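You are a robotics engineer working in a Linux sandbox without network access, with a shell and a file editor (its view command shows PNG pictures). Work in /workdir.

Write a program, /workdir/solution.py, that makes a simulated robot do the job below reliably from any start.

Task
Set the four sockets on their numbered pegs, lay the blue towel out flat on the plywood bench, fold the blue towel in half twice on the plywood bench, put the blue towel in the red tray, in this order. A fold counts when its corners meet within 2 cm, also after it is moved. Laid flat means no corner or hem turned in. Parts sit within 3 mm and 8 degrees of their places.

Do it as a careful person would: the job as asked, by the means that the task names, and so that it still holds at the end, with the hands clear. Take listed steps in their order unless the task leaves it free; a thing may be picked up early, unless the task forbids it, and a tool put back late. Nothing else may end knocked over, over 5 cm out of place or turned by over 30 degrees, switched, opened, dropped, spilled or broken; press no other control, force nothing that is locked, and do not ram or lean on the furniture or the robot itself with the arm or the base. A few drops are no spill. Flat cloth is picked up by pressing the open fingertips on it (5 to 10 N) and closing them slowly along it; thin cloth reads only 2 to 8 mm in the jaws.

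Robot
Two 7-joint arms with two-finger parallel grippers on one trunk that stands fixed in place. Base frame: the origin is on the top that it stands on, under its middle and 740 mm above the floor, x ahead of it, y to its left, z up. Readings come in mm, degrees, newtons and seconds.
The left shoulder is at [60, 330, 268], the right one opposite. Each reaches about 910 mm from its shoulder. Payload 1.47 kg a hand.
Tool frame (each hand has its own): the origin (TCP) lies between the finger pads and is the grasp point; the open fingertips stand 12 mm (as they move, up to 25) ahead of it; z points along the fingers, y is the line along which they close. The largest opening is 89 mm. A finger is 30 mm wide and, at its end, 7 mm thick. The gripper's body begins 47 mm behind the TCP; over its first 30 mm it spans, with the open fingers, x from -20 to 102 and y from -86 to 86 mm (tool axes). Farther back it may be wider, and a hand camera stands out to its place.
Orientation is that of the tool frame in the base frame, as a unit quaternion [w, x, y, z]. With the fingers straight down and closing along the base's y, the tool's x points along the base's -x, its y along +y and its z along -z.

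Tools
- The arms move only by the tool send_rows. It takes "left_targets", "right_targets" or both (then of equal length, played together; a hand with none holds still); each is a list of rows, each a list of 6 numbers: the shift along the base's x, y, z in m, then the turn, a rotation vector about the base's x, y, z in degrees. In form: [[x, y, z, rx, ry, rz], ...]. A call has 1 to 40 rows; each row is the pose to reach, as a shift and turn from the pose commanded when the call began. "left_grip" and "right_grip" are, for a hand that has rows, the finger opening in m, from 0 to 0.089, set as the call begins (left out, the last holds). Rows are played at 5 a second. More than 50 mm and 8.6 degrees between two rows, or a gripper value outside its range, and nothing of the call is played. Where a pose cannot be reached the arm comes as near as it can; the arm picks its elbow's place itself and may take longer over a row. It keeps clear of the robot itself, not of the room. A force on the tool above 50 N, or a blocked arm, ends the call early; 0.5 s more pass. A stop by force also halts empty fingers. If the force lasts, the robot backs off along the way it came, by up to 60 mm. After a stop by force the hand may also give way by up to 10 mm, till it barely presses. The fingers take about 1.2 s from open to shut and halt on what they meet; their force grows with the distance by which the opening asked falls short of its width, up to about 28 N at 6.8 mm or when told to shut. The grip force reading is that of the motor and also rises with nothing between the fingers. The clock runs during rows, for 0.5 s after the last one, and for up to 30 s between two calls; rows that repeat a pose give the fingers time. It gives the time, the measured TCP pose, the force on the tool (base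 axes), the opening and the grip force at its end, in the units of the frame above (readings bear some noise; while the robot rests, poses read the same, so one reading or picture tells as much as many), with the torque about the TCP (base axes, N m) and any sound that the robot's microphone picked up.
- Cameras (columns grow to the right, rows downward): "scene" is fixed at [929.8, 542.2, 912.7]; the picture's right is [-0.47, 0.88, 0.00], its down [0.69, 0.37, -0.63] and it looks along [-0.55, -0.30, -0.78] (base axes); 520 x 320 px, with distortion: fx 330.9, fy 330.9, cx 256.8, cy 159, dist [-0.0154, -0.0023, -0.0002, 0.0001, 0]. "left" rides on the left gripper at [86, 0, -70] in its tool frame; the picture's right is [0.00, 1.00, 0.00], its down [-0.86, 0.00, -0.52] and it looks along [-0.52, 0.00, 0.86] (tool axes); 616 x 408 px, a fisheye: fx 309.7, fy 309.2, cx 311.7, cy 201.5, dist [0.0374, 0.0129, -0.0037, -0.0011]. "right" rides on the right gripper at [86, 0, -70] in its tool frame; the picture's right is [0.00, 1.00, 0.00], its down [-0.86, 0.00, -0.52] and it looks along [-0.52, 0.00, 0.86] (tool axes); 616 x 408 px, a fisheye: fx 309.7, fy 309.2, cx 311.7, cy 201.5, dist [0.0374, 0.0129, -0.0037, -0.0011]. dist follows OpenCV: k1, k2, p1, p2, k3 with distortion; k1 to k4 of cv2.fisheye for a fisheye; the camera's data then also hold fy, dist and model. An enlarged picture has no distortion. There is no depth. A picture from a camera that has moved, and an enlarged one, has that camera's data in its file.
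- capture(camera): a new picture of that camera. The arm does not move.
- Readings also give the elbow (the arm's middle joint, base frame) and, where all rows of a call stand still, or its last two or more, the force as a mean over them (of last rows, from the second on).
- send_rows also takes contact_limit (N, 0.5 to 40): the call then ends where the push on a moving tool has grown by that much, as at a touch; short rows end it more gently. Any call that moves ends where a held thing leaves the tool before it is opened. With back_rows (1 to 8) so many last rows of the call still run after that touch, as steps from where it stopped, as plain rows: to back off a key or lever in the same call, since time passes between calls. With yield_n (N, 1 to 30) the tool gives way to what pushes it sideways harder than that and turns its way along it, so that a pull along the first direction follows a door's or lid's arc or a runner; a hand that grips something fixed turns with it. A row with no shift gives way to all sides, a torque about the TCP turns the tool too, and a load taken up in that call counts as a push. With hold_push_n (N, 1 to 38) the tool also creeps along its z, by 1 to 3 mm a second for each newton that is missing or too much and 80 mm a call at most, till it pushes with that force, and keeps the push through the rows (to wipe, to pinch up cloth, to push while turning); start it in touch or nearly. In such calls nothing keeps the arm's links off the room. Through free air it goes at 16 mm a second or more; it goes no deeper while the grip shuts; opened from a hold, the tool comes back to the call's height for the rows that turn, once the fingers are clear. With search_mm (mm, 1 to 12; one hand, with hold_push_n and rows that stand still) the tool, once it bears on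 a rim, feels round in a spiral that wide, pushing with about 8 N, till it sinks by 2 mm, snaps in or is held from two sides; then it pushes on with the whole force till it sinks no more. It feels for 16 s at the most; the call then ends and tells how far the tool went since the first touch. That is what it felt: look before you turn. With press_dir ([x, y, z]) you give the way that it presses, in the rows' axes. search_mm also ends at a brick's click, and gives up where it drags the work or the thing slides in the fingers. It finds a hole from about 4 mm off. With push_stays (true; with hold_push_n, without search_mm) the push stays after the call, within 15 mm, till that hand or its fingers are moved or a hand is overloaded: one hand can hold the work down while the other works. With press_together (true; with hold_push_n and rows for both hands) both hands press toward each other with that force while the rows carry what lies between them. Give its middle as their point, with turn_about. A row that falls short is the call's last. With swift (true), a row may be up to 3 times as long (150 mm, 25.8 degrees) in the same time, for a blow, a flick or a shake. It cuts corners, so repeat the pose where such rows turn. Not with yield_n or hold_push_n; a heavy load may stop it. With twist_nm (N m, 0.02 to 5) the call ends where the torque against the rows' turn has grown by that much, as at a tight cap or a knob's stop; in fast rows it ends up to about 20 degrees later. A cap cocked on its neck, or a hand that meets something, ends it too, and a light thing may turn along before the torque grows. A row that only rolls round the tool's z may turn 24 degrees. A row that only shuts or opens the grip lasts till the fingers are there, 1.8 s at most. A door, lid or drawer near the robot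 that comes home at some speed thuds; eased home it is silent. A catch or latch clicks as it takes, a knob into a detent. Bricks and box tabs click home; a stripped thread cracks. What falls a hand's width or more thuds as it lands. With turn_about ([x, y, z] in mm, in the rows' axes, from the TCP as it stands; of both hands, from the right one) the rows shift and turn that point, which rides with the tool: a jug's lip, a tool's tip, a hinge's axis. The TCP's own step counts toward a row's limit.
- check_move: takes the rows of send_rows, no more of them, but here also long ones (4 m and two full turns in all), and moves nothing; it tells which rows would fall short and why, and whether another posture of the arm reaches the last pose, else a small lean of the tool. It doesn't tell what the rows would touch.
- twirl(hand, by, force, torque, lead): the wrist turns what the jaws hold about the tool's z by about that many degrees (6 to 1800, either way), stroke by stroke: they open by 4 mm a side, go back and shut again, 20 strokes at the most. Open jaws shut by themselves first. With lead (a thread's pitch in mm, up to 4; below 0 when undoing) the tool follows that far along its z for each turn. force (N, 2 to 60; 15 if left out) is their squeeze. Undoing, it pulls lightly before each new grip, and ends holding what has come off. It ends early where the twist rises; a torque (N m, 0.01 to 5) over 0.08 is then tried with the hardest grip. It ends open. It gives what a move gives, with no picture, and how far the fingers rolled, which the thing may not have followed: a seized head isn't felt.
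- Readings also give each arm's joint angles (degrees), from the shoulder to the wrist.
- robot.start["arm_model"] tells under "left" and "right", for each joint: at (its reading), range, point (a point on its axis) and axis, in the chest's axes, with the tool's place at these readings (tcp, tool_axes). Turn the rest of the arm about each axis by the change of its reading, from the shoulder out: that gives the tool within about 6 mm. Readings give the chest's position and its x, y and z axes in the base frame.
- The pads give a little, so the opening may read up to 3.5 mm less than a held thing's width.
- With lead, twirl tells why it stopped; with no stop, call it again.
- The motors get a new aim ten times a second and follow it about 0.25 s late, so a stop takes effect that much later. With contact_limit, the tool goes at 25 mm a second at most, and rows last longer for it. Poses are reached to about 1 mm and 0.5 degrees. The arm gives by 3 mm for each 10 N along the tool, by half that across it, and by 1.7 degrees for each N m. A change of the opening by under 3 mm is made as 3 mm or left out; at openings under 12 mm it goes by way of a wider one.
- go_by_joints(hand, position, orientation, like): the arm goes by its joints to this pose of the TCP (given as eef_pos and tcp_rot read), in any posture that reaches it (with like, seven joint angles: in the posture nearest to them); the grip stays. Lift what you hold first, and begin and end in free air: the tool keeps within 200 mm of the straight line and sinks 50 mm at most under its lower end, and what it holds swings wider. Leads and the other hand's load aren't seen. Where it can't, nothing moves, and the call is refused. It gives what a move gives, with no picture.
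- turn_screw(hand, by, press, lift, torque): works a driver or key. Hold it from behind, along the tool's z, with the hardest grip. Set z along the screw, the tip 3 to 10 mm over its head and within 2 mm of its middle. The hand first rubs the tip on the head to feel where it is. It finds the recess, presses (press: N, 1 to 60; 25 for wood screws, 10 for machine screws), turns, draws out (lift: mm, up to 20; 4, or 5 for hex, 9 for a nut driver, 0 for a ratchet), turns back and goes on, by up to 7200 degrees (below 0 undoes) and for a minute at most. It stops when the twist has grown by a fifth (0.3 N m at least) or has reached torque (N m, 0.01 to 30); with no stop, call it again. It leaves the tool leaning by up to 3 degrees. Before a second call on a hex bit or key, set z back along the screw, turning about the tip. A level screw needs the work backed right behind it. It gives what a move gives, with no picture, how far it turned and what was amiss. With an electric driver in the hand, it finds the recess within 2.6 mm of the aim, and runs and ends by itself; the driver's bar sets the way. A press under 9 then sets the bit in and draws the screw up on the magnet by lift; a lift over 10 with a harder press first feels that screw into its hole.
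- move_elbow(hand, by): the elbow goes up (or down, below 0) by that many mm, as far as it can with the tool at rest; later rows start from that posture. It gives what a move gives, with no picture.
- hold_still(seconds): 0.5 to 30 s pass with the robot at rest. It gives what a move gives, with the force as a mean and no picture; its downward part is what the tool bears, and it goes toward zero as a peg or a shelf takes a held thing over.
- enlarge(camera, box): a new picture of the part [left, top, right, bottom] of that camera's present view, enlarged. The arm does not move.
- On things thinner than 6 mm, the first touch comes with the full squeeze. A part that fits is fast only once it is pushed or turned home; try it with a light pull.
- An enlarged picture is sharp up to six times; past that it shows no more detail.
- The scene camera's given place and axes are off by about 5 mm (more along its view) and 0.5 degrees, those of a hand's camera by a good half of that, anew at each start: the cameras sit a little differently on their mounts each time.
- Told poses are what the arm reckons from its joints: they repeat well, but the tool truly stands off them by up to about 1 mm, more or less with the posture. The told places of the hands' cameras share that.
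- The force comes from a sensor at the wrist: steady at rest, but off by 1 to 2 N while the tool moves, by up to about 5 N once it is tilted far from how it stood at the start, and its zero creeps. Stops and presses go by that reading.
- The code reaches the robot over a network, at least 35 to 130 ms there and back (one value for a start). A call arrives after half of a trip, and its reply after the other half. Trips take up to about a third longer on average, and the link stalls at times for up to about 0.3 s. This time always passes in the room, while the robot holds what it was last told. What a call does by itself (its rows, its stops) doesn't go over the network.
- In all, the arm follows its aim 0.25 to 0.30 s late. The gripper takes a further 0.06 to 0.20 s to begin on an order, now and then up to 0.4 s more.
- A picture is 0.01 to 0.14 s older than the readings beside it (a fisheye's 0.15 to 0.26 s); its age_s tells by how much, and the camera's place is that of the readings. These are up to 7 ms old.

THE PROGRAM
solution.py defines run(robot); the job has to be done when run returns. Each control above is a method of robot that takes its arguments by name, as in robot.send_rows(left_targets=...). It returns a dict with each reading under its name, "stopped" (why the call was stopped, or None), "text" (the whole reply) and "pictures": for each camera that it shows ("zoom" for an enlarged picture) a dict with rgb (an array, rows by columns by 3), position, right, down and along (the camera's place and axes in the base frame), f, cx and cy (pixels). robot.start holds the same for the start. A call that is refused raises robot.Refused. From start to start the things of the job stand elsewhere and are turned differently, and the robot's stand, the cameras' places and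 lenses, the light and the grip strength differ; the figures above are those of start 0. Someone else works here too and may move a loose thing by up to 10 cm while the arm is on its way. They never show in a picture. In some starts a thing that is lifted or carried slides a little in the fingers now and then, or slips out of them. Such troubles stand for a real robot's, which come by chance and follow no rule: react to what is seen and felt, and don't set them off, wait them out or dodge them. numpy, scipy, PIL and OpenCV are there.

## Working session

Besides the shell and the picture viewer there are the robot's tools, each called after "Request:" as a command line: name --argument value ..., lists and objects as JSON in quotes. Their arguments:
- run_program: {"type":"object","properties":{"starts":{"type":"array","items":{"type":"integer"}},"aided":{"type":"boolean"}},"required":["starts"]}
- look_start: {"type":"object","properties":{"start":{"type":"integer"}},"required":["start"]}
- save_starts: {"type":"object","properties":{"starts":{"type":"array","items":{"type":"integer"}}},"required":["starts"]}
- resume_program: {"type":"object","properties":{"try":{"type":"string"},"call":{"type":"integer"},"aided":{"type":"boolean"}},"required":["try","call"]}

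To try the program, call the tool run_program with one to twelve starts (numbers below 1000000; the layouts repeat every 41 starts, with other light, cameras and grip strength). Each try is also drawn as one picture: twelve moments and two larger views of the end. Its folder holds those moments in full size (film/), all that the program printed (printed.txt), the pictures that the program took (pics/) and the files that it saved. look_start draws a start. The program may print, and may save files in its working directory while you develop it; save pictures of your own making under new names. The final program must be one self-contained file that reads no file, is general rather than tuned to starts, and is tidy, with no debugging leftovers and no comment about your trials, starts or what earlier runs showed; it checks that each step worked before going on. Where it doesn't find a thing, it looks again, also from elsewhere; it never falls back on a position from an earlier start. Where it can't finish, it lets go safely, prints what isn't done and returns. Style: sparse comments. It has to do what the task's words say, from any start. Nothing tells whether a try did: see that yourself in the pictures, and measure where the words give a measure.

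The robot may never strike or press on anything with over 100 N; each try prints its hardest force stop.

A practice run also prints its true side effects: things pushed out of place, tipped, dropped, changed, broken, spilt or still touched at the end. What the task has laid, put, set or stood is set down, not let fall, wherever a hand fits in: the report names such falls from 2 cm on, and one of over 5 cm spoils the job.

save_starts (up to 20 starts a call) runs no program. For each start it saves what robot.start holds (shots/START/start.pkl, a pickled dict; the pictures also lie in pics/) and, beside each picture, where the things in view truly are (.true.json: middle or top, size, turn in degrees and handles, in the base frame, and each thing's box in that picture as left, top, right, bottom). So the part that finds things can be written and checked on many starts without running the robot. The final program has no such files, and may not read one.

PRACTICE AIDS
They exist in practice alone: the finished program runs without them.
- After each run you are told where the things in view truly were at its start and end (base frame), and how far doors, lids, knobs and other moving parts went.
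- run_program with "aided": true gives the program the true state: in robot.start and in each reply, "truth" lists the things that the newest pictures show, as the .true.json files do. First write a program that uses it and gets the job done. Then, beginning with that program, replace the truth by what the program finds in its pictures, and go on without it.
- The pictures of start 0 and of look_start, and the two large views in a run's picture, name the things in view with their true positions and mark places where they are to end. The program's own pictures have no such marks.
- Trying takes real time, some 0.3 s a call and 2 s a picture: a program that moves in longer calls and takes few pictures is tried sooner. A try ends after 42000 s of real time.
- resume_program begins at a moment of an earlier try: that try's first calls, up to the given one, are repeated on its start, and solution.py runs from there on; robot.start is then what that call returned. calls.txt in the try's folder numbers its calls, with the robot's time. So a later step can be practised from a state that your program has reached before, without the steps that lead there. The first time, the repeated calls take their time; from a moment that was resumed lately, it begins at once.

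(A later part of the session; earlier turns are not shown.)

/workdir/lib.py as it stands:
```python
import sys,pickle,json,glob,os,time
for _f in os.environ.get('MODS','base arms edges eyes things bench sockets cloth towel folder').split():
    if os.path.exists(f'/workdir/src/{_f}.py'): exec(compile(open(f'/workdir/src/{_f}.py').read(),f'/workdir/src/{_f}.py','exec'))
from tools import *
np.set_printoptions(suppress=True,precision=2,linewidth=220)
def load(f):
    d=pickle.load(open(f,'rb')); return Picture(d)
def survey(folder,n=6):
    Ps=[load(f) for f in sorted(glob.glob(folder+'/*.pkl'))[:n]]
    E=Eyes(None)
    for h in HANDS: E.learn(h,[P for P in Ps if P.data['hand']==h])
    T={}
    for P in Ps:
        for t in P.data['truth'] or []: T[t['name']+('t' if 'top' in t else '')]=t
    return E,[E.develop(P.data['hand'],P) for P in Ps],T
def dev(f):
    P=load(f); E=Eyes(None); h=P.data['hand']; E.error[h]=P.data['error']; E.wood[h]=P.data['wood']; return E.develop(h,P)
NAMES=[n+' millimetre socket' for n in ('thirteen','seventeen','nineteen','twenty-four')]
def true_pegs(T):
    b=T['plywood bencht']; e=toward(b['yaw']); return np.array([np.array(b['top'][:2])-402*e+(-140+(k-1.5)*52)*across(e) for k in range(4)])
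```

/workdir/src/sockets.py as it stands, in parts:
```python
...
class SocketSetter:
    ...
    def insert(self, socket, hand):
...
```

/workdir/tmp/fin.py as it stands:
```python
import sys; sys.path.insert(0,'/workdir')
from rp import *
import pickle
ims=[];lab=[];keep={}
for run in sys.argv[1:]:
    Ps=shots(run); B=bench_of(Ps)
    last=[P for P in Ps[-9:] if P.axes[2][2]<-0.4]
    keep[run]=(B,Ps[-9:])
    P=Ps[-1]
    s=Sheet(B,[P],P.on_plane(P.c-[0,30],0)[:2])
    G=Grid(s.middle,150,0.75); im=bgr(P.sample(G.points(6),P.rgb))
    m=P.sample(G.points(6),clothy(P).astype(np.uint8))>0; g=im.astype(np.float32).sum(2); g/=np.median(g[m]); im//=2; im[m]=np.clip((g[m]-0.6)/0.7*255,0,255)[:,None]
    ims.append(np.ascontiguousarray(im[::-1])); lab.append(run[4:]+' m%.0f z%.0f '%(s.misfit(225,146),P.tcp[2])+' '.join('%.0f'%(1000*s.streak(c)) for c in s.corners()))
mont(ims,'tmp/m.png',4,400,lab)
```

Request:
run_program --starts '[336,337,338,339,340,341,342,343,344,345,346,347]'

```text
start 336: the program ran to its end; ended at 543 s after 334 calls; force stops 0; side effects: none; picture: runs/139_start336/film.png
truly, at the start (base frame, mm): thirteen millimetre socket middle [312.0, -146.0, 19.0], turned -10.0 degrees; seventeen millimetre socket middle [256.0, -12.0, 19.0], turned -64.0 degrees; nineteen millimetre socket middle [203.0, 128.0, 19.0], turned 95.0 degrees; twenty-four millimetre socket middle [286.0, -220.0, 19.0], turned 174.0 degrees; blue towel middle [320.0, 179.0, 17.0], its own corners [[280.0, 120.0, 1.0], [419.0, 197.0, 1.0], [382.0, 243.0, 15.0], [212.0, 154.0, 1.0]], 23% lying open; plywood bench top [318.0, 247.0, 0.0], turned 45.0 degrees; red tray top [605.0, 436.0, 4.0], turned 29.0 degrees; red tray middle [605.0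, 436.0, 15.0], turned 29.0 degrees
truly, at the end (base frame, mm): thirteen millimetre socket middle [188.0, -191.0, 31.0], turned -46.0 degrees; seventeen millimetre socket middle [152.0, -154.0, 31.0], turned -45.0 degrees; nineteen millimetre socket middle [115.0, -117.0, 31.0], turned 136.0 degrees; twenty-four millimetre socket middle [78.0, -80.0, 31.0], turned -135.0 degrees; blue towel middle [618.0, 444.0, 8.0], its own corners [[501.0, 493.0, 5.0], [504.0, 503.0, 7.0], [497.0, 503.0, 9.0], [506.0, 513.0, 10.0]], 27% lying open; plywood bench top [318.0, 247.0, 0.0], turned 45.0 degrees; red tray top [605.0, 436.0, 4.0], turned 29.0 degrees

start 337: the program ran to its end; ended at 1873 s after 1137 calls; force stops 0; side effects: none; picture: runs/139_start337/film.png
truly, at the start (base frame, mm): thirteen millimetre socket middle [237.0, -56.0, 19.0], turned 88.0 degrees; seventeen millimetre socket middle [283.0, -187.0, 19.0], turned -114.0 degrees; nineteen millimetre socket middle [133.0, 98.0, 19.0], turned -15.0 degrees; twenty-four millimetre socket middle [13.0, 152.0, 19.0], turned -4.0 degrees; blue towel middle [344.0, 145.0, 18.0], its own corners [[311.0, 124.0, 1.0], [454.0, 149.0, 1.0], [416.0, 209.0, 19.0], [205.0, 139.0, 1.0]], 24% lying open; plywood bench top [318.0, 247.0, 0.0], turned 45.0 degrees; red tray top [648.0, 537.0, 4.0], turned 30.0 degrees
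truly, at the end (base frame, mm): thirteen millimetre socket middle [188.0, -191.0, 31.0], turned 43.0 degrees; seventeen millimetre socket middle [151.0, -154.0, 31.0], turned -48.0 degrees; nineteen millimetre socket middle [115.0, -117.0, 31.0], turned 135.0 degrees; twenty-four millimetre socket middle [78.0, -81.0, 31.0], turned 45.0 degrees; blue towel middle [658.0, 547.0, 8.0], its own corners [[545.0, 593.0, 19.0], [540.0, 598.0, 11.0], [534.0, 596.0, 5.0], [540.0, 599.0, 5.0]], 26% lying open; plywood bench top [318.0, 247.0, 0.0], turned 45.0 degrees; red tray top [648.0, 537.0, 4.0], turned 30.0 degrees
Setback at 948 s: the towel slipped.

start 338: the program ran to its end; ended at 657 s after 418 calls; force stops 0; side effects: none; picture: runs/139_start338/film.png
truly, at the start (base frame, mm): thirteen millimetre socket middle [139.0, 19.0, 19.0], turned 157.0 degrees; seventeen millimetre socket middle [65.0, 126.0, 19.0], turned 6.0 degrees; nineteen millimetre socket middle [273.0, -126.0, 19.0], turned 126.0 degrees; twenty-four millimetre socket middle [336.0, -115.0, 19.0], turned 113.0 degrees; blue towel middle [420.0, 186.0, 16.0], its own corners [[364.0, 170.0, 1.0], [507.0, 144.0, 1.0], [501.0, 208.0, 21.0], [283.0, 204.0, 2.0]], 25% lying open; plywood bench top [318.0, 247.0, 0.0], turned 45.0 degrees; red tray top [544.0, 427.0, 4.0], turned 58.0 degrees; red tray middle [544.0, 427.0, 15.0], turned 58.0 degrees
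truly, at the end (base frame, mm): thirteen millimetre socket middle [188.0, -190.0, 31.0], turned 135.0 degrees; seventeen millimetre socket middle [152.0, -154.0, 31.0], turned 44.0 degrees; nineteen millimetre socket middle [115.0, -117.0, 31.0], turned 135.0 degrees; twenty-four millimetre socket middle [78.0, -80.0, 31.0], turned 135.0 degrees; blue towel middle [552.0, 442.0, 8.0], its own corners [[427.0, 441.0, 12.0], [421.0, 431.0, 10.0], [423.0, 432.0, 7.0], [421.0, 429.0, 5.0]], 26% lying open; plywood bench top [318.0, 247.0, 0.0], turned 45.0 degrees; red tray top [544.0, 427.0, 4.0], turned 58.0 degrees

start 339: the program ran to its end; ended at 579 s after 361 calls; force stops 0; side effects: none; picture: runs/139_start339/film.png
truly, at the start (base frame, mm): thirteen millimetre socket middle [188.0, 129.0, 19.0], turned 5.0 degrees; seventeen millimetre socket middle [175.0, -18.0, 19.0], turned -33.0 degrees; nineteen millimetre socket middle [374.0, -71.0, 19.0], turned -9.0 degrees; twenty-four millimetre socket middle [327.0, -28.0, 19.0], turned 173.0 degrees; blue towel middle [378.0, 203.0, 16.0], its own corners [[336.0, 171.0, 1.0], [485.0, 219.0, 1.0], [446.0, 275.0, 27.0], [248.0, 153.0, 1.0]], 25% lying open; plywood bench top [318.0, 247.0, 0.0], turned 45.0 degrees; red tray top [673.0, 523.0, 4.0], turned 28.0 degrees; red tray middle [673.0, 523.0, 15.0], turned 28.0 degrees
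truly, at the end (base frame, mm): thirteen millimetre socket middle [188.0, -191.0, 31.0], turned 45.0 degrees; seventeen millimetre socket middle [151.0, -154.0, 31.0], turned -45.0 degrees; nineteen millimetre socket middle [115.0, -117.0, 31.0], turned 45.0 degrees; twenty-four millimetre socket middle [77.0, -80.0, 31.0], turned -135.0 degrees; blue towel middle [675.0, 523.0, 8.0], its own corners [[562.0, 592.0, 5.0], [566.0, 594.0, 8.0], [563.0, 590.0, 8.0], [569.0, 592.0, 10.0]], 26% lying open; plywood bench top [318.0, 247.0, 0.0], turned 45.0 degrees; red tray top [673.0, 523.0, 4.0], turned 28.0 degrees

start 340: the program ran to its end; ended at 738 s after 477 calls; force stops 0; side effects: none; picture: runs/139_start340/film.png
truly, at the start (base frame, mm): thirteen millimetre socket middle [83.0, 152.0, 19.0], turned -66.0 degrees; seventeen millimetre socket middle [284.0, 19.0, 19.0], turned 42.0 degrees; nineteen millimetre socket middle [172.0, -24.0, 19.0], turned 4.0 degrees; twenty-four millimetre socket middle [104.0, -234.0, 19.0], turned -85.0 degrees; blue towel middle [453.0, 164.0, 20.0], its own corners [[422.0, 130.0, 1.0], [567.0, 170.0, 1.0], [521.0, 231.0, 13.0], [301.0, 167.0, 1.0]], 26% lying open; plywood bench top [318.0, 247.0, 0.0], turned 45.0 degrees; red tray top [655.0, 463.0, 4.0], turned 50.0 degrees; red tray middle [655.0, 463.0, 15.0], turned 50.0 degrees
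truly, at the end (base frame, mm): thirteen millimetre socket middle [189.0, -191.0, 31.0], turned -45.0 degrees; seventeen millimetre socket middle [151.0, -154.0, 31.0], turned 45.0 degrees; nineteen millimetre socket middle [115.0, -117.0, 31.0], turned 46.0 degrees; twenty-four millimetre socket middle [78.0, -81.0, 31.0], turned -134.0 degrees; blue towel middle [662.0, 474.0, 8.0], its own corners [[530.0, 483.0, 10.0], [533.0, 490.0, 11.0], [537.0, 475.0, 5.0], [532.0, 476.0, 6.0]], 26% lying open; plywood bench top [318.0, 247.0, 0.0], turned 45.0 degrees; red tray top [655.0, 463.0, 4.0], turned 50.0 degrees
Setback at 232 s: the towel slipped.

start 341: the program ran to its end; ended at 537 s after 340 calls; force stops 0; side effects: none; picture: runs/139_start341/film.png
truly, at the start (base frame, mm): thirteen millimetre socket middle [444.0, -233.0, 19.0], turned 101.0 degrees; seventeen millimetre socket middle [431.0, -165.0, 19.0], turned -53.0 degrees; nineteen millimetre socket middle [367.0, -175.0, 19.0], turned -102.0 degrees; twenty-four millimetre socket middle [262.0, -132.0, 19.0], turned -151.0 degrees; blue towel middle [294.0, 134.0, 15.0], its own corners [[261.0, 77.0, 2.0], [385.0, 172.0, 1.0], [333.0, 204.0, 15.0], [176.0, 36.0, 1.0]], 25% lying open; plywood bench top [150.0, 100.0, 0.0], turned 90.0 degrees; red tray top [254.0, 539.0, 4.0], turned 78.0 degrees
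truly, at the end (base frame, mm): thirteen millimetre socket middle [369.0, -301.0, 31.0], turned 90.0 degrees; seventeen millimetre socket middle [316.0, -302.0, 31.0], turned -91.0 degrees; nineteen millimetre socket middle [265.0, -302.0, 31.0], turned -89.0 degrees; twenty-four millimetre socket middle [212.0, -302.0, 31.0], turned 179.0 degrees; blue towel middle [257.0, 548.0, 8.0], its own corners [[345.0, 452.0, 5.0], [347.0, 446.0, 7.0], [343.0, 455.0, 9.0], [340.0, 453.0, 11.0]], 27% lying open; plywood bench top [150.0, 100.0, 0.0], turned 90.0 degrees; red tray top [254.0, 539.0, 4.0], turned 78.0 degrees; red tray middle [254.0, 539.0, 15.0], turned 78.0 degrees

start 342: the program ran to its end; ended at 1926 s after 1168 calls; force stops 0; side effects: none; picture: runs/139_start342/film.png
truly, at the start (base frame, mm): thirteen millimetre socket middle [90.0, 134.0, 19.0], turned 127.0 degrees; seventeen millimetre socket middle [275.0, -70.0, 19.0], turned -131.0 degrees; nineteen millimetre socket middle [252.0, -143.0, 19.0], turned 142.0 degrees; twenty-four millimetre socket middle [233.0, 24.0, 19.0], turned 109.0 degrees; blue towel middle [422.0, 105.0, 16.0], its own corners [[363.0, 70.0, 1.0], [525.0, 89.0, 1.0], [504.0, 141.0, 20.0], [260.0, 86.0, 1.0]], 26% lying open; plywood bench top [318.0, 247.0, 0.0], turned 45.0 degrees; red tray top [636.0, 456.0, 4.0], turned 31.0 degrees; red tray middle [636.0, 456.0, 15.0], turned 31.0 degrees
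truly, at the end (base frame, mm): thirteen millimetre socket middle [189.0, -191.0, 31.0], turned -135.0 degrees; seventeen millimetre socket middle [151.0, -154.0, 31.0], turned -134.0 degrees; nineteen millimetre socket middle [115.0, -118.0, 31.0], turned -138.0 degrees; twenty-four millimetre socket middle [78.0, -80.0, 31.0], turned 134.0 degrees; blue towel middle [642.0, 460.0, 8.0], its own corners [[518.0, 513.0, 9.0], [533.0, 521.0, 12.0], [518.0, 502.0, 6.0], [523.0, 506.0, 7.0]], 26% lying open; plywood bench top [318.0, 247.0, 0.0], turned 45.0 degrees; red tray top [636.0, 456.0, 4.0], turned 31.0 degrees
Setback at 1139 s: a move was cut short: left hand out of reach, approached as far as the arm can.

start 343: the program ran to its end; ended at 496 s after 308 calls; force stops 0; side effects: none; picture: runs/139_start343/film.png
truly, at the start (base frame, mm): thirteen millimetre socket middle [274.0, -134.0, 19.0], turned 176.0 degrees; seventeen millimetre socket middle [322.0, -169.0, 19.0], turned -43.0 degrees; nineteen millimetre socket middle [178.0, -2.0, 19.0], turned -141.0 degrees; twenty-four millimetre socket middle [275.0, -12.0, 19.0], turned -76.0 degrees; blue towel middle [454.0, 199.0, 16.0], its own corners [[399.0, 185.0, 1.0], [552.0, 162.0, 1.0], [541.0, 212.0, 27.0], [292.0, 212.0, 1.0]], 27% lying open; plywood bench top [318.0, 247.0, 0.0], turned 45.0 degrees; red tray top [605.0, 472.0, 4.0], turned 49.0 degrees; red tray middle [605.0, 472.0, 15.0], turned 49.0 degrees
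truly, at the end (base frame, mm): thirteen millimetre socket middle [188.0, -191.0, 31.0], turned 134.0 degrees; seventeen millimetre socket middle [151.0, -154.0, 31.0], turned -45.0 degrees; nineteen millimetre socket middle [115.0, -117.0, 31.0], turned -135.0 degrees; twenty-four millimetre socket middle [78.0, -80.0, 31.0], turned -44.0 degrees; blue towel middle [612.0, 479.0, 8.0], its own corners [[480.0, 491.0, 5.0], [481.0, 495.0, 8.0], [485.0, 491.0, 9.0], [487.0, 499.0, 10.0]], 26% lying open; plywood bench top [318.0, 247.0, 0.0], turned 45.0 degrees; red tray top [605.0, 472.0, 4.0], turned 49.0 degrees

start 344: the program ran to its end; ended at 689 s after 444 calls; force stops 0; side effects: none; picture: runs/139_start344/film.png
truly, at the start (base frame, mm): thirteen millimetre socket middle [261.0, -151.0, 19.0], turned 103.0 degrees; seventeen millimetre socket middle [82.0, 85.0, 19.0], turned -2.0 degrees; nineteen millimetre socket middle [268.0, 5.0, 19.0], turned 109.0 degrees; twenty-four millimetre socket middle [331.0, -14.0, 19.0], turned -90.0 degrees; blue towel middle [447.0, 113.0, 17.0], its own corners [[406.0, 62.0, 2.0], [556.0, 136.0, 1.0], [513.0, 189.0, 28.0], [306.0, 65.0, 1.0]], 26% lying open; plywood bench top [318.0, 247.0, 0.0], turned 45.0 degrees; red tray top [611.0, 393.0, 4.0], turned 54.0 degrees; red tray middle [611.0, 393.0, 15.0], turned 54.0 degrees
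truly, at the end (base frame, mm): thirteen millimetre socket middle [188.0, -191.0, 31.0], turned 136.0 degrees; seventeen millimetre socket middle [152.0, -154.0, 31.0], turned 45.0 degrees; nineteen millimetre socket middle [115.0, -117.0, 31.0], turned 136.0 degrees; twenty-four millimetre socket middle [78.0, -80.0, 31.0], turned -46.0 degrees; blue towel middle [618.0, 405.0, 8.0], its own corners [[484.0, 407.0, 6.0], [487.0, 401.0, 5.0], [500.0, 407.0, 11.0], [484.0, 406.0, 8.0]], 26% lying open; plywood bench top [318.0, 247.0, 0.0], turned 45.0 degrees; red tray top [611.0, 393.0, 4.0], turned 54.0 degrees

start 345: the program ran to its end; ended at 999 s after 608 calls; force stops 0; side effects: none; picture: runs/139_start345/film.png
truly, at the start (base frame, mm): thirteen millimetre socket middle [343.0, -196.0, 19.0], turned -128.0 degrees; seventeen millimetre socket middle [368.0, -134.0, 19.0], turned 174.0 degrees; nineteen millimetre socket middle [84.0, -220.0, 19.0], turned 65.0 degrees; twenty-four millimetre socket middle [267.0, -134.0, 19.0], turned -107.0 degrees; blue towel middle [312.0, 106.0, 16.0], its own corners [[297.0, 49.0, 1.0], [398.0, 173.0, 1.0], [345.0, 195.0, 23.0], [218.0, 18.0, 1.0]], 24% lying open; plywood bench top [150.0, 100.0, 0.0], turned 90.0 degrees; red tray top [301.0, 484.0, 4.0], turned 102.0 degrees
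truly, at the end (base frame, mm): thirteen millimetre socket middle [369.0, -301.0, 31.0], turned -90.0 degrees; seventeen millimetre socket middle [316.0, -302.0, 31.0], turned 180.0 degrees; nineteen millimetre socket middle [264.0, -302.0, 31.0], turned 89.0 degrees; twenty-four millimetre socket middle [212.0, -302.0, 31.0], turned -91.0 degrees; blue towel middle [289.0, 492.0, 9.0], its own corners [[215.0, 376.0, 5.0], [209.0, 390.0, 5.0], [225.0, 393.0, 11.0], [212.0, 393.0, 8.0]], 27% lying open; plywood bench top [150.0, 100.0, 0.0], turned 90.0 degrees; red tray top [301.0, 484.0, 4.0], turned 102.0 degrees; red tray middle [301.0, 484.0, 15.0], turned 102.0 degrees

start 346: the program ran to its end; ended at 677 s after 384 calls; force stops 0; side effects: none; picture: runs/139_start346/film.png
truly, at the start (base frame, mm): thirteen millimetre socket middle [402.0, -35.0, 19.0], turned 120.0 degrees; seventeen millimetre socket middle [212.0, 4.0, 19.0], turned -160.0 degrees; nineteen millimetre socket middle [115.0, 97.0, 19.0], turned -18.0 degrees; twenty-four millimetre socket middle [65.0, 183.0, 19.0], turned -94.0 degrees; blue towel middle [419.0, 176.0, 18.0], its own corners [[400.0, 136.0, 1.0], [522.0, 219.0, 1.0], [466.0, 252.0, 17.0], [282.0, 109.0, 1.0]], 26% lying open; plywood bench top [318.0, 247.0, 0.0], turned 45.0 degrees; red tray top [609.0, 362.0, 4.0], turned 56.0 degrees; red tray middle [609.0, 362.0, 15.0], turned 56.0 degrees
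truly, at the end (base frame, mm): thirteen millimetre socket middle [188.0, -190.0, 31.0], turned 135.0 degrees; seventeen millimetre socket middle [151.0, -154.0, 31.0], turned -132.0 degrees; nineteen millimetre socket middle [115.0, -117.0, 31.0], turned 134.0 degrees; twenty-four millimetre socket middle [78.0, -81.0, 31.0], turned -45.0 degrees; blue towel middle [615.0, 381.0, 8.0], its own corners [[482.0, 373.0, 9.0], [486.0, 381.0, 11.0], [489.0, 368.0, 5.0], [487.0, 373.0, 6.0]], 26% lying open; plywood bench top [318.0, 247.0, 0.0], turned 45.0 degrees; red tray top [609.0, 362.0, 4.0], turned 56.0 degrees

start 347: the program ran to its end; ended at 2458 s after 1503 calls; force stops 0; side effects: none; picture: runs/139_start347/film.png
truly, at the start (base frame, mm): thirteen millimetre socket middle [132.0, 129.0, 19.0], turned 171.0 degrees; seventeen millimetre socket middle [303.0, -152.0, 19.0], turned 165.0 degrees; nineteen millimetre socket middle [112.0, 24.0, 19.0], turned -125.0 degrees; twenty-four millimetre socket middle [275.0, -78.0, 19.0], turned -110.0 degrees; blue towel middle [420.0, 200.0, 16.0], its own corners [[365.0, 160.0, 1.0], [530.0, 192.0, 1.0], [497.0, 244.0, 26.0], [264.0, 178.0, 1.0]], 26% lying open; plywood bench top [318.0, 247.0, 0.0], turned 45.0 degrees; red tray top [601.0, 451.0, 4.0], turned 57.0 degrees; red tray middle [601.0, 451.0, 15.0], turned 57.0 degrees
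truly, at the end (base frame, mm): thirteen millimetre socket middle [188.0, -191.0, 31.0], turned -136.0 degrees; seventeen millimetre socket middle [151.0, -154.0, 31.0], turned -134.0 degrees; nineteen millimetre socket middle [115.0, -117.0, 31.0], turned -134.0 degrees; twenty-four millimetre socket middle [78.0, -80.0, 31.0], turned -45.0 degrees; blue towel middle [603.0, 460.0, 8.0], its own corners [[474.0, 459.0, 13.0], [478.0, 467.0, 11.0], [473.0, 454.0, 5.0], [472.0, 460.0, 10.0]], 26% lying open; plywood bench top [318.0, 247.0, 0.0], turned 45.0 degrees; red tray top [601.0, 451.0, 4.0], turned 57.0 degrees
Setback at 800 s: a move was cut short: stopped in row 13 (left hand): the held thing left the tool; the commanded pose is now the measured one.
Setback at 913 s: the towel slipped.
```

```bash
cd /workdir && cmp solution.py sol_139.py && python3 - <<'EOF'
import numpy as np
from scipy.spatial.distance import pdist
D={336:[[501,493,5],[504,503,7],[497,503,9],[506,513,10]],
337:[[545,593,19],[540,598,11],[534,596,5],[540,599,5]],
338:[[427,441,12],[421,431,10],[423,432,7],[421,429,5]],
339:[[562,592,5],[566,594,8],[563,590,8],[569,592,10]],
340:[[530,483,10],[533,490,11],[537,475,5],[532,476,6]],
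341:[[345,452,5],[347,446,7],[343,455,9],[340,453,11]],
342:[[518,513,9],[533,521,12],[518,502,6],[523,506,7]],
343:[[480,491,5],[481,495,8],[485,491,9],[487,499,10]],
344:[[484,407,6],[487,401,5],[500,407,11],[484,406,8]],
345:[[215,376,5],[209,390,5],[225,393,11],[212,393,8]],
346:[[482,373,9],[486,381,11],[489,368,5],[487,373,6]],
347:[[474,459,13],[478,467,11],[473,454,5],[472,460,10]]}
print('pairs 01 02 03 12 13 23')
for k,c in D.items(): c=np.array(c,float); print(k,pdist(c).round(1),'max3d %.1f'%pdist(c).max(),'max2d %.1f'%pdist(c[:,:2]).max())
EOF
(python3 rp.py 0 139_{336,337,338,339,340,341} & python3 rp.py 0 139_{342,343,344,345,346,347}; wait) | sed -E 's/^([0-9_]+).*(.{130})$/\1 ...\2/'; python3 tmp/fin.py 139_{336..347}
```

```text
pairs 01 02 03 12 13 23
336 [10.6 11.5 21.2  7.3 10.6 13.5] max3d 21.2 max2d 20.6
337 [10.7 18.1 16.   8.7  6.1  6.7] max3d 18.1 max2d 11.4
338 [11.8 11.  15.1  3.7  5.4  4.1] max3d 15.1 max2d 13.4
339 [5.4 3.7 8.6 5.  4.1 6.6] max3d 8.6 max2d 7.0
340 [ 7.7 11.7  8.3 16.6 14.9  5.2] max3d 16.6 max2d 15.5
341 [ 6.6  5.4  7.9 10.  10.7  4.1] max3d 10.7 max2d 9.9
342 [17.3 11.4  8.8 24.9 18.7  6.5] max3d 24.9 max2d 24.2
343 [ 5.1  6.4 11.7  5.7  7.5  8.3] max3d 11.7 max2d 10.6
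344 [ 6.8 16.8  2.2 15.5  6.6 16.3] max3d 16.8 max2d 16.0
345 [15.2 20.6 17.5 17.3  5.2 13.3] max3d 20.6 max2d 19.7
346 [ 9.2  9.5  5.8 14.6  9.5  5.5] max3d 14.6 max2d 13.3
347 [ 9.2  9.5  3.7 15.2  9.3  7.9] max3d 15.2 max2d 13.9
139_336 e 159:22% g C C C . . P g 327:97%/f0.7/s-22 g g 358:98%/f0.5/s11 g g e e e e e 540:26%/m5
139_337 ....3/s-14 g 1585:97%/f1.1/s-13 g g 1645:96%/f1.3/s-12 g 1665:97%/f1.1/s-12 g g 1695:94%/f1.3/s22 g g P 1802:25%/m5 e e g 1867:26%/m5
139_338 166:26% e 182:24% g C C C P C C P C P g 460:97%/f0.7/s15 g g 487:98%/f0.7/s-15 g g P 572:25%/m4 e e g 653:25%/m3
139_339 e 152:24% g C C C P g 304:94%/f3.0/s-26 g g 366:98%/f0.7/s-10 g g 398:97%/f0.5/s14 g g P 492:25%/m3 e e g 575:25%/m3
139_34 ...0 e 212:26% g !232! 239:27% g C C C C P C P g 467:94%/f3.6/s-17 g g 527:99%/f0.7/s-3 g g 558:97%/f0.6/s18 g g e e e e e 734:26%/m4
139_341 e 141:25% g C C P C P g 341:98%/f0.8/s15 g . 377:97%/f0.5/s-18 g g P 468:25%/m6 e e g 534:26%/m6
139_342 ...570:98%/f1.5/s-14 g g 1628:98%/f2.8/s-2 g 1647:97%/f1.3/s-19 g g 1716:99%/f0.9/s-1 g g 1749:100%/f0.7/s5 g g e e e e g 1922:26%/m5
139_343 e 146:26% g C C P g 285:97%/f0.8/s-7 g g 316:99%/f0.6/s11 g g P 411:25%/m4 e e g e
139_344 ... C C C C C C P C P g 444:96%/f1.3/s18 g 464:96%/f1.0/s19 g 490:98%/f0.6/s5 g g 520:96%/f0.6/s-16 g g P 605:25%/m3 e e g 685:26%/m3
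139_345 ...:99%/f0.5/s8 g 579:99%/f0.5/s6 g . 615:86%/f4.0/s-38 g C C C . P g 790:97%/f0.7/s-16 . g 826:95%/f0.9/s21 g g P 915:26%/m5 e e g e
139_346 e 257:25% g C C P C P g 464:98%/f0.7/s-18 g g 496:99%/f0.7/s12 g g e e e e e 673:26%/m5
139_347 ... C C C P g 2154:97%/f1.4/s-22 g 2184:98%/f1.5/s-19 g g 2247:100%/f0.7/s-6 g g 2283:99%/f0.5/s6 g g P 2381:26%/m3 e e g 2453:25%/m3
```

View /workdir/tmp/m.png

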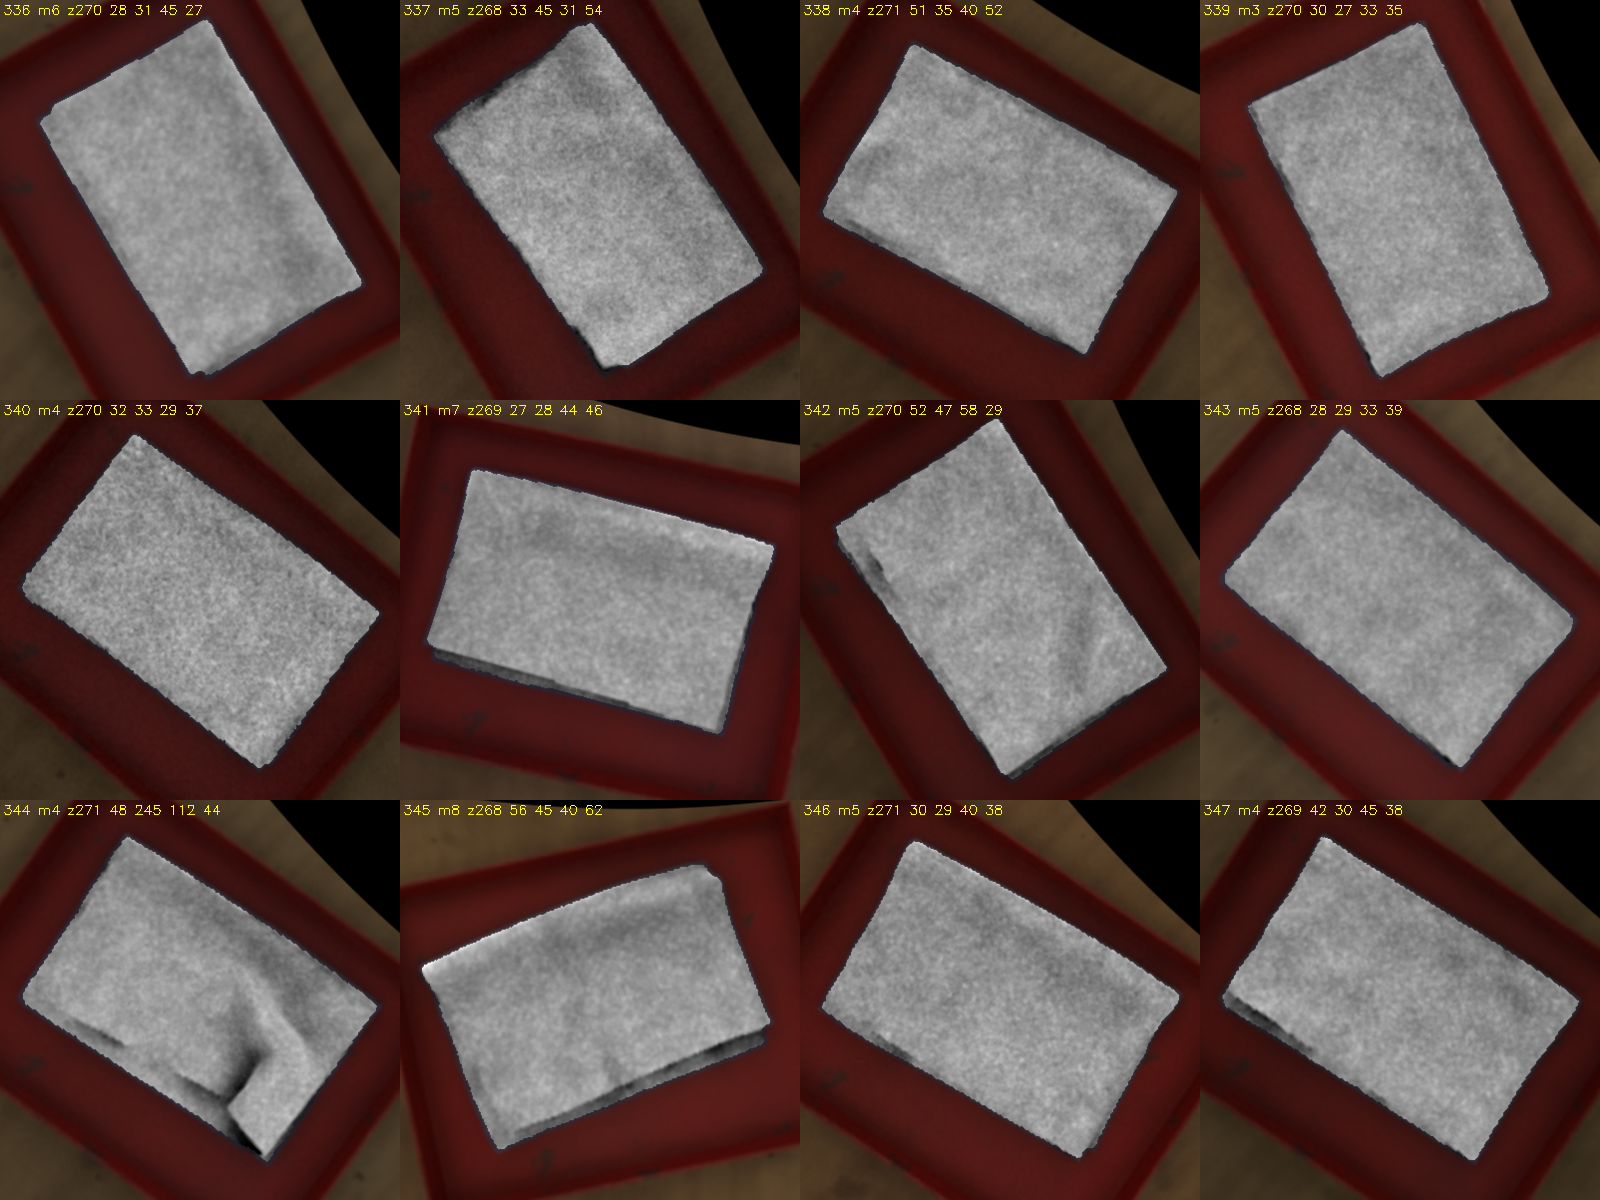

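```bash
cd /workdir && cat > tmp/sy.py <<'EOF'
import numpy as np
from scipy.spatial.distance import pdist
np.set_printoptions(suppress=True,precision=1,linewidth=200)
D={322:(47,(580,452),[[450,470,7],[452,467,5],[457,479,10],[450,476,7]]),
323:(62,(570,426),[[442,410,7],[442,401,7],[447,415,10],[438,404,8]]),
324:(62,(661,554),[[531,536,7],[530,532,5],[536,543,11],[530,536,9]]),
326:(68,(673,482),[[548,448,8],[549,458,9],[546,447,5],[545,450,6]]),
327:(55,(618,530),[[487,522,5],[484,529,5.1],[490,527,9],[492,529,10]]),
328:(56,(549,464),[[420,463,7],[418,458,6],[423,466,13],[415,462,9]]),
329:(27,(639,464),[[527,530,10],[545,521,5],[530,527,14],[523,528,12]]),
331:(26,(621,404),[[506,461,11],[509,463,13],[502,460,5],[503,458,7]]),
332:(43,(564,461),[[435,489,7],[440,495,11],[436,490,13],[462,497,19]]),
333:(52,(640,473),[[509,478,5],[508,482,7],[509,480,10],[515,486,11]]),
335:(60,(610,406),[[479,397,5],[477,403,8],[479,398,9],[483,406,11]]),
336:(29,(618,444),[[501,493,5],[504,503,7],[497,503,9],[506,513,10]]),
337:(30,(658,547),[[545,593,19],[540,598,11],[534,596,5.1],[540,599,5]]),
338:(58,(552,442),[[427,441,12],[421,431,10],[423,432,7],[421,429,5]]),
339:(28,(675,523),[[562,592,5],[566,594,8],[563,590,8],[569,592,10]]),
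340:(50,(662,474),[[530,483,10],[533,490,11],[537,475,5],[532,476,6]]),
341:(78,(257,548),[[345,452,5],[347,446,7],[343,455,9],[340,453,11]]),
342:(31,(642,460),[[518,513,9],[533,521,12],[518,502,6],[523,506,7]]),
343:(49,(612,479),[[480,491,5],[481,495,8],[485,491,9],[487,499,10]]),
344:(54,(618,405),[[484,407,6],[487,401,5],[500,407,11],[484,406,8]]),
345:(102,(289,492),[[215,376,5],[209,390,5],[225,393,11],[212,393,8]]),
346:(56,(615,381),[[482,373,9],[486,381,11],[489,368,5],[487,373,6]]),
347:(57,(603,460),[[474,459,13],[478,467,11],[473,454,5],[472,460,10]])}
X=[]
for k,(yaw,m,c) in D.items():
    c=np.array(c,float); t=np.radians(yaw); A=np.array([[np.cos(t),np.sin(t)],[-np.sin(t),np.cos(t)]]); A*=np.sign(A@(m-c[:,:2].mean(0)))[:,None]
    top=max(range(4),key=lambda i:c[i,2]-c[3-i,2]+0.3*(c[i^1,2]-c[3-(i^1),2])); o=[3-top,(3-top)^1,top^1,top]
    x=np.c_[(c[o,:2]-c[:,:2].mean(0))@A.T,c[o,2]]; X.append(x); print(k,'a',x[:,0],'b',x[:,1],'gap %.0f'%pdist(x).max())
X=np.array(X); print('median a',np.median(X[...,0],0),'b',np.median(X[...,1],0))
for da in (0,-2,-4,-5,-6,-8):
    row=[]
    for db in (-2,0,2):
        Y=X.copy(); Y[:,2:,0]+=da; Y[:,2:,1]+=db; g=np.array([pdist(y).max() for y in Y]); row.append('%.1f/%d/%d'%(g.mean(),(g>17).sum(),(g>20).sum()))
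    print(da,row)
EOF
python3 tmp/sy.py; python3 - <<'EOF'
import sys; sys.path.insert(0,'/workdir')
from rp import *
R=pickle.load(open('tmp/crops.pkl','rb')); by={}
for x in R:
    if x['C'] is None or x['run'][:3]=='126' or x['gap']>60: continue
    c=x['C']; top=max(range(4),key=lambda i:c[i,2]-c[3-i,2]+0.3*(c[i^1,2]-c[3-(i^1),2])); o=[3-top,(3-top)^1,top^1,top]; y=c[o]-np.r_[c[:,:2].mean(0),0]
    by.setdefault((x['step'],x['run'][:3]),[]).append(y)
for k,v in sorted(by.items()):
    v=np.array(v); print(k,len(v),'a',np.median(v[...,0],0).round(1),'b',np.median(v[...,1],0).round(1))
V=np.concatenate([v for k,v in by.items() if k[0]=='fold'])
for da in (-4,-2,0,2,4):
    Y=V.copy(); Y[:,2:,0]+=da; g=np.array([spatial.distance.pdist(y).max() for y in Y]); print('bench',da,g.mean().round(1),(g>17).sum(),(g>20).sum(),len(g))
EOF
grep -n "way = \[(self.holds" src_bak13[2-6]/towel.py | cut -c1-170; ls runs/139_start344 runs/139_start344/film
```

```text
322 a [-4.6 -3.7  0.7  7.6] b [ 3.9  0.4 -3.7 -0.6] gap 14
323 a [-5.9  2.1 -5.1  8.9] b [ 2.8 -1.4 -2.1  0.7] gap 15
324 a [-5.  -1.  -1.5  7.5] b [ 0.7 -0.3 -1.2  0.8] gap 14
326 a [-3.9 -1.4 -2.2  7.5] b [ 0.5 -1.6  2.  -0.9] gap 12
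327 a [-4.6 -0.6  1.2  4. ] b [ 1.7 -4.8  1.3  1.8] gap 10
328 a [-4.1  1.2 -2.4  5.3] b [ 1.5  0.4 -3.2  1.2] gap 12
329 a [ 9.8 -2.2 -6.7 -0.9] b [11.1 -5.  -5.1 -1. ] gap 24
331 a [-2.9 -2.9  1.1  4.7] b [-0.9  1.4 -0.  -0.5] gap 11
332 a [-8.6 -0.8 -7.2 16.6] b [-2.9 -3.9 -2.9  9.7] gap 31
333 a [-3.5 -1.  -2.   6.5] b [ 1.2 -2.1 -0.1  1. ] gap 12
335 a [-3.7  0.5 -2.8  6.1] b [ 1.6 -3.2  1.1  0.5] gap 12
336 a [-5.7  1.7 -4.4  8.3] b [ 8.3  1.  -2.4 -6.8] gap 21
337 a [ 1.5 -5.2  1.   2.8] b [-2.  -2.4 -1.2  5.7] gap 18
338 a [-4.7 -1.1 -3.   8.7] b [ 0.6  0.7 -0.5 -0.7] gap 15
339 a [-2.6  1.8 -2.7  3.5] b [-1.4 -1.3  0.8  1.9] gap 9
340 a [-2.  -4.5 -0.4  6.9] b [ 6.9  2.4 -3.6 -5.8] gap 17
341 a [ 0.7 -4.7  3.3  0.7] b [-1.1 -4.3  1.5  4. ] gap 11
342 a [-8.7 -2.3 -3.  14. ] b [ 4.7  3.9 -4.7 -3.8] gap 25
343 a [-4.4 -0.7 -1.1  6.2] b [-0.5 -2.4  3.3 -0.5] gap 12
344 a [-4.5 -1.4 -2.2  8. ] b [ 1.1 -4.9 -4.3  8.1] gap 17
345 a [  3.3 -11.7   5.6   2.9] b [-5.7 -2.7 -2.1 10.6] gap 21
346 a [-3.1 -0.1 -2.9  6. ] b [ 5.7  1.2 -2.9 -4.1] gap 15
347 a [-5.7 -1.2 -1.   7.9] b [ 2.2 -1.9  0.3 -0.7] gap 15
median a [-4.1 -1.1 -2.2  6.5] b [ 1.2 -1.6 -1.2  0.5]
0 ['15.9/7/4', '15.6/6/5', '15.7/7/4']
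-2 ['14.6/6/4', '14.4/6/3', '14.5/7/4']
-4 ['13.8/4/4', '13.6/5/3', '13.7/6/3']
-5 ['13.7/4/3', '13.5/5/3', '13.6/5/2']
-6 ['13.8/4/3', '13.5/5/2', '13.6/5/3']
-8 ['14.2/5/2', '14.0/5/2', '14.1/5/3']
('fold', '132') 8 a [ 1.1 -6.4  6.2 -0.3] b [ 1.1 -0.3 -2.6  1. ]
('fold', '133') 10 a [-2.4 -4.1  3.2  0.9] b [ 0.9 -0.3 -2.9  1.1]
('fold', '134') 6 a [-0.9 -3.1  3.   1.2] b [ 1.9  0.7 -3.6  1.2]
('fold', '137') 5 a [-0.8 -4.4  4.5 -0.1] b [-0.4 -2.8 -1.4  4.4]
('stow', '132') 6 a [-4.8  1.5 -5.5  7.3] b [-0.1 -2.8  0.9  0.7]
('stow', '133') 7 a [-4.4  2.6 -5.5  6.6] b [ 0.2 -2.8  1.   1.7]
('stow', '134') 6 a [-2.6  0.8 -2.8  4.2] b [-0.5 -3.3  2.1  2.1]
('stow', '137') 3 a [-4.   1.  -2.5  5.9] b [ 2.  -2.  -1.3  1.6]
bench -4 13.2 4 3 29
bench -2 13.9 6 3 29
bench 0 14.9 8 5 29
bench 2 16.3 10 6 29
bench 4 17.9 14 8 29
src_bak132/towel.py:155:                way = [(self.holds[1] - self.holds[0]) @ self.n - 2, (self.far + self.near - 2 * bite.tip) @ self.out + 9]
src_bak133/towel.py:155:                way = [(self.holds[1] - self.holds[0]) @ self.n - 2, (self.far + self.near - 2 * bite.tip) @ self.out + 9]
src_bak134/towel.py:155:                way = [(self.holds[1] - self.holds[0]) @ self.n - 2, (self.far + self.near - 2 * bite.tip) @ self.out + 9]
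src_bak135/towel.py:155:                way = [(self.holds[1] - self.holds[0]) @ self.n - 2, (self.far + self.near - 2 * bite.tip) @ self.out + 9]
src_bak136/towel.py:155:                way = [(self.holds[1] - self.holds[0]) @ self.n, (self.far + self.near - 2 * bite.tip) @ self.out + 8]
runs/139_start344:
calls.txt
film
film.png
pics
printed.txt
solution.py

runs/139_start344/film:
00_0s.png
01_27s.png
02_60s.png
03_84s.png
04_123s.png
05_154s.png
06_224s.png
07_279s.png
08_390s.png
09_482s.png
10_627s.png
11_689s.png
```

View /workdir/runs/139_start344/film.png

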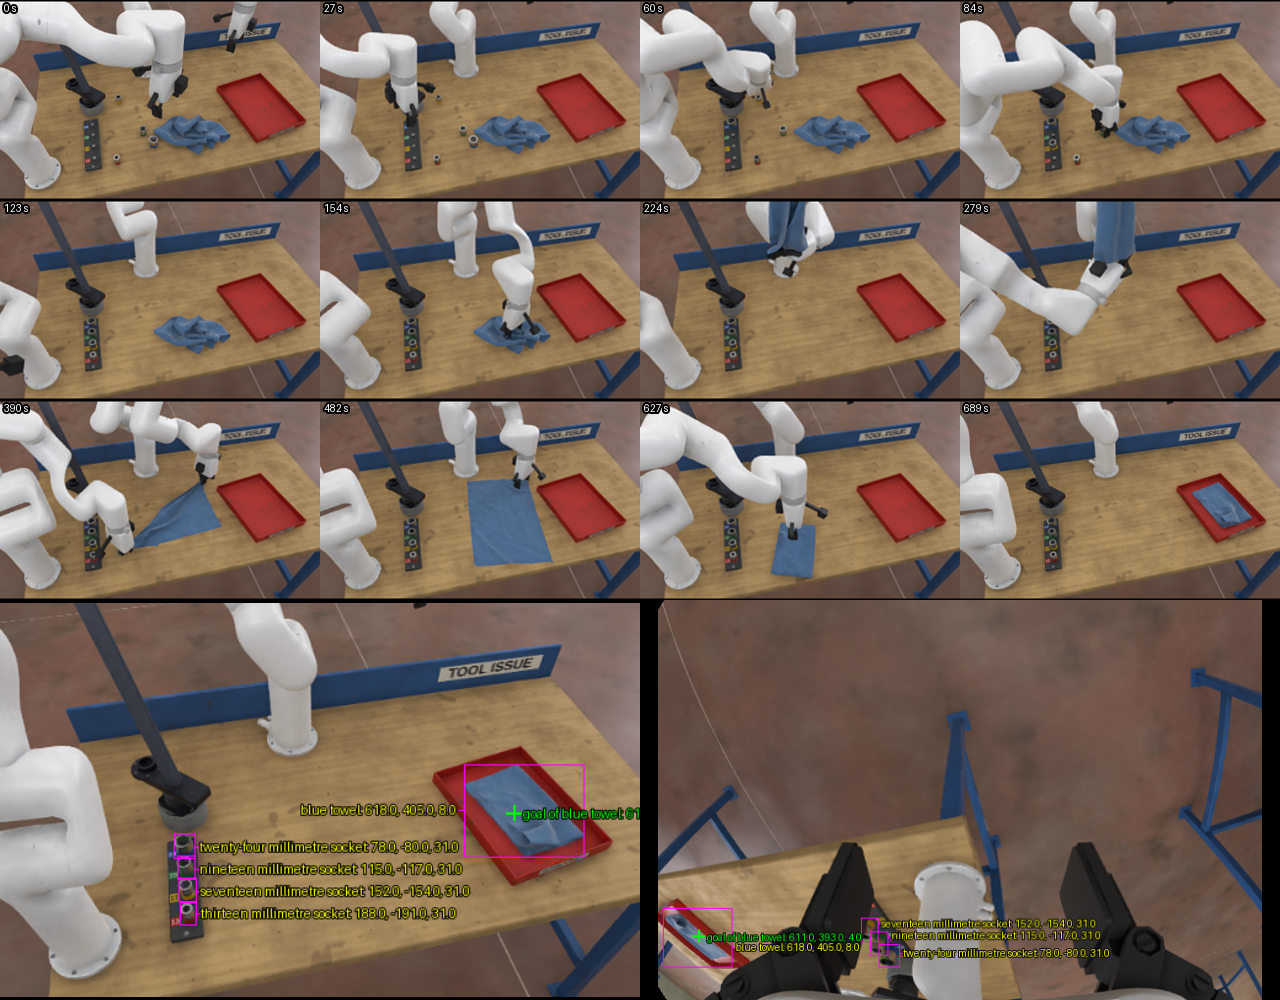

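```bash
cd /workdir; ls; wc -l src/*.py solution.py; cmp solution.py sol_139.py && echo same
```

```text
__pycache__
b.sh
cn.py
ed.py
exp
last.sh
lg.sh
lib.py
log.txt
looks.py
mk.sh
old
pics
rp.py
runs
shots
show.sh
sim
sol_136.py
sol_138.py
sol_139.py
solution.py
src
src_bak123
src_bak132
src_bak133
src_bak134
src_bak135
src_bak136
src_bak138
src_bak139
start0
sum.py
t.sh
t_col.py
t_fing.py
t_fk.py
t_geo.py
t_lay.py
t_rail.py
t_sock.py
t_x.py
tmp
tools.py
v.sh
z.sh
   268 src/arms.py
   173 src/base.py
    93 src/bench.py
   254 src/cloth.py
    89 src/dbg.py
    63 src/dbg2.py
    38 src/edges.py
    84 src/eyes.py
   386 src/folder.py
    13 src/main.py
   402 src/sockets.py
   272 src/things.py
   654 src/towel.py
  2657 solution.py
  5446 total
same
```

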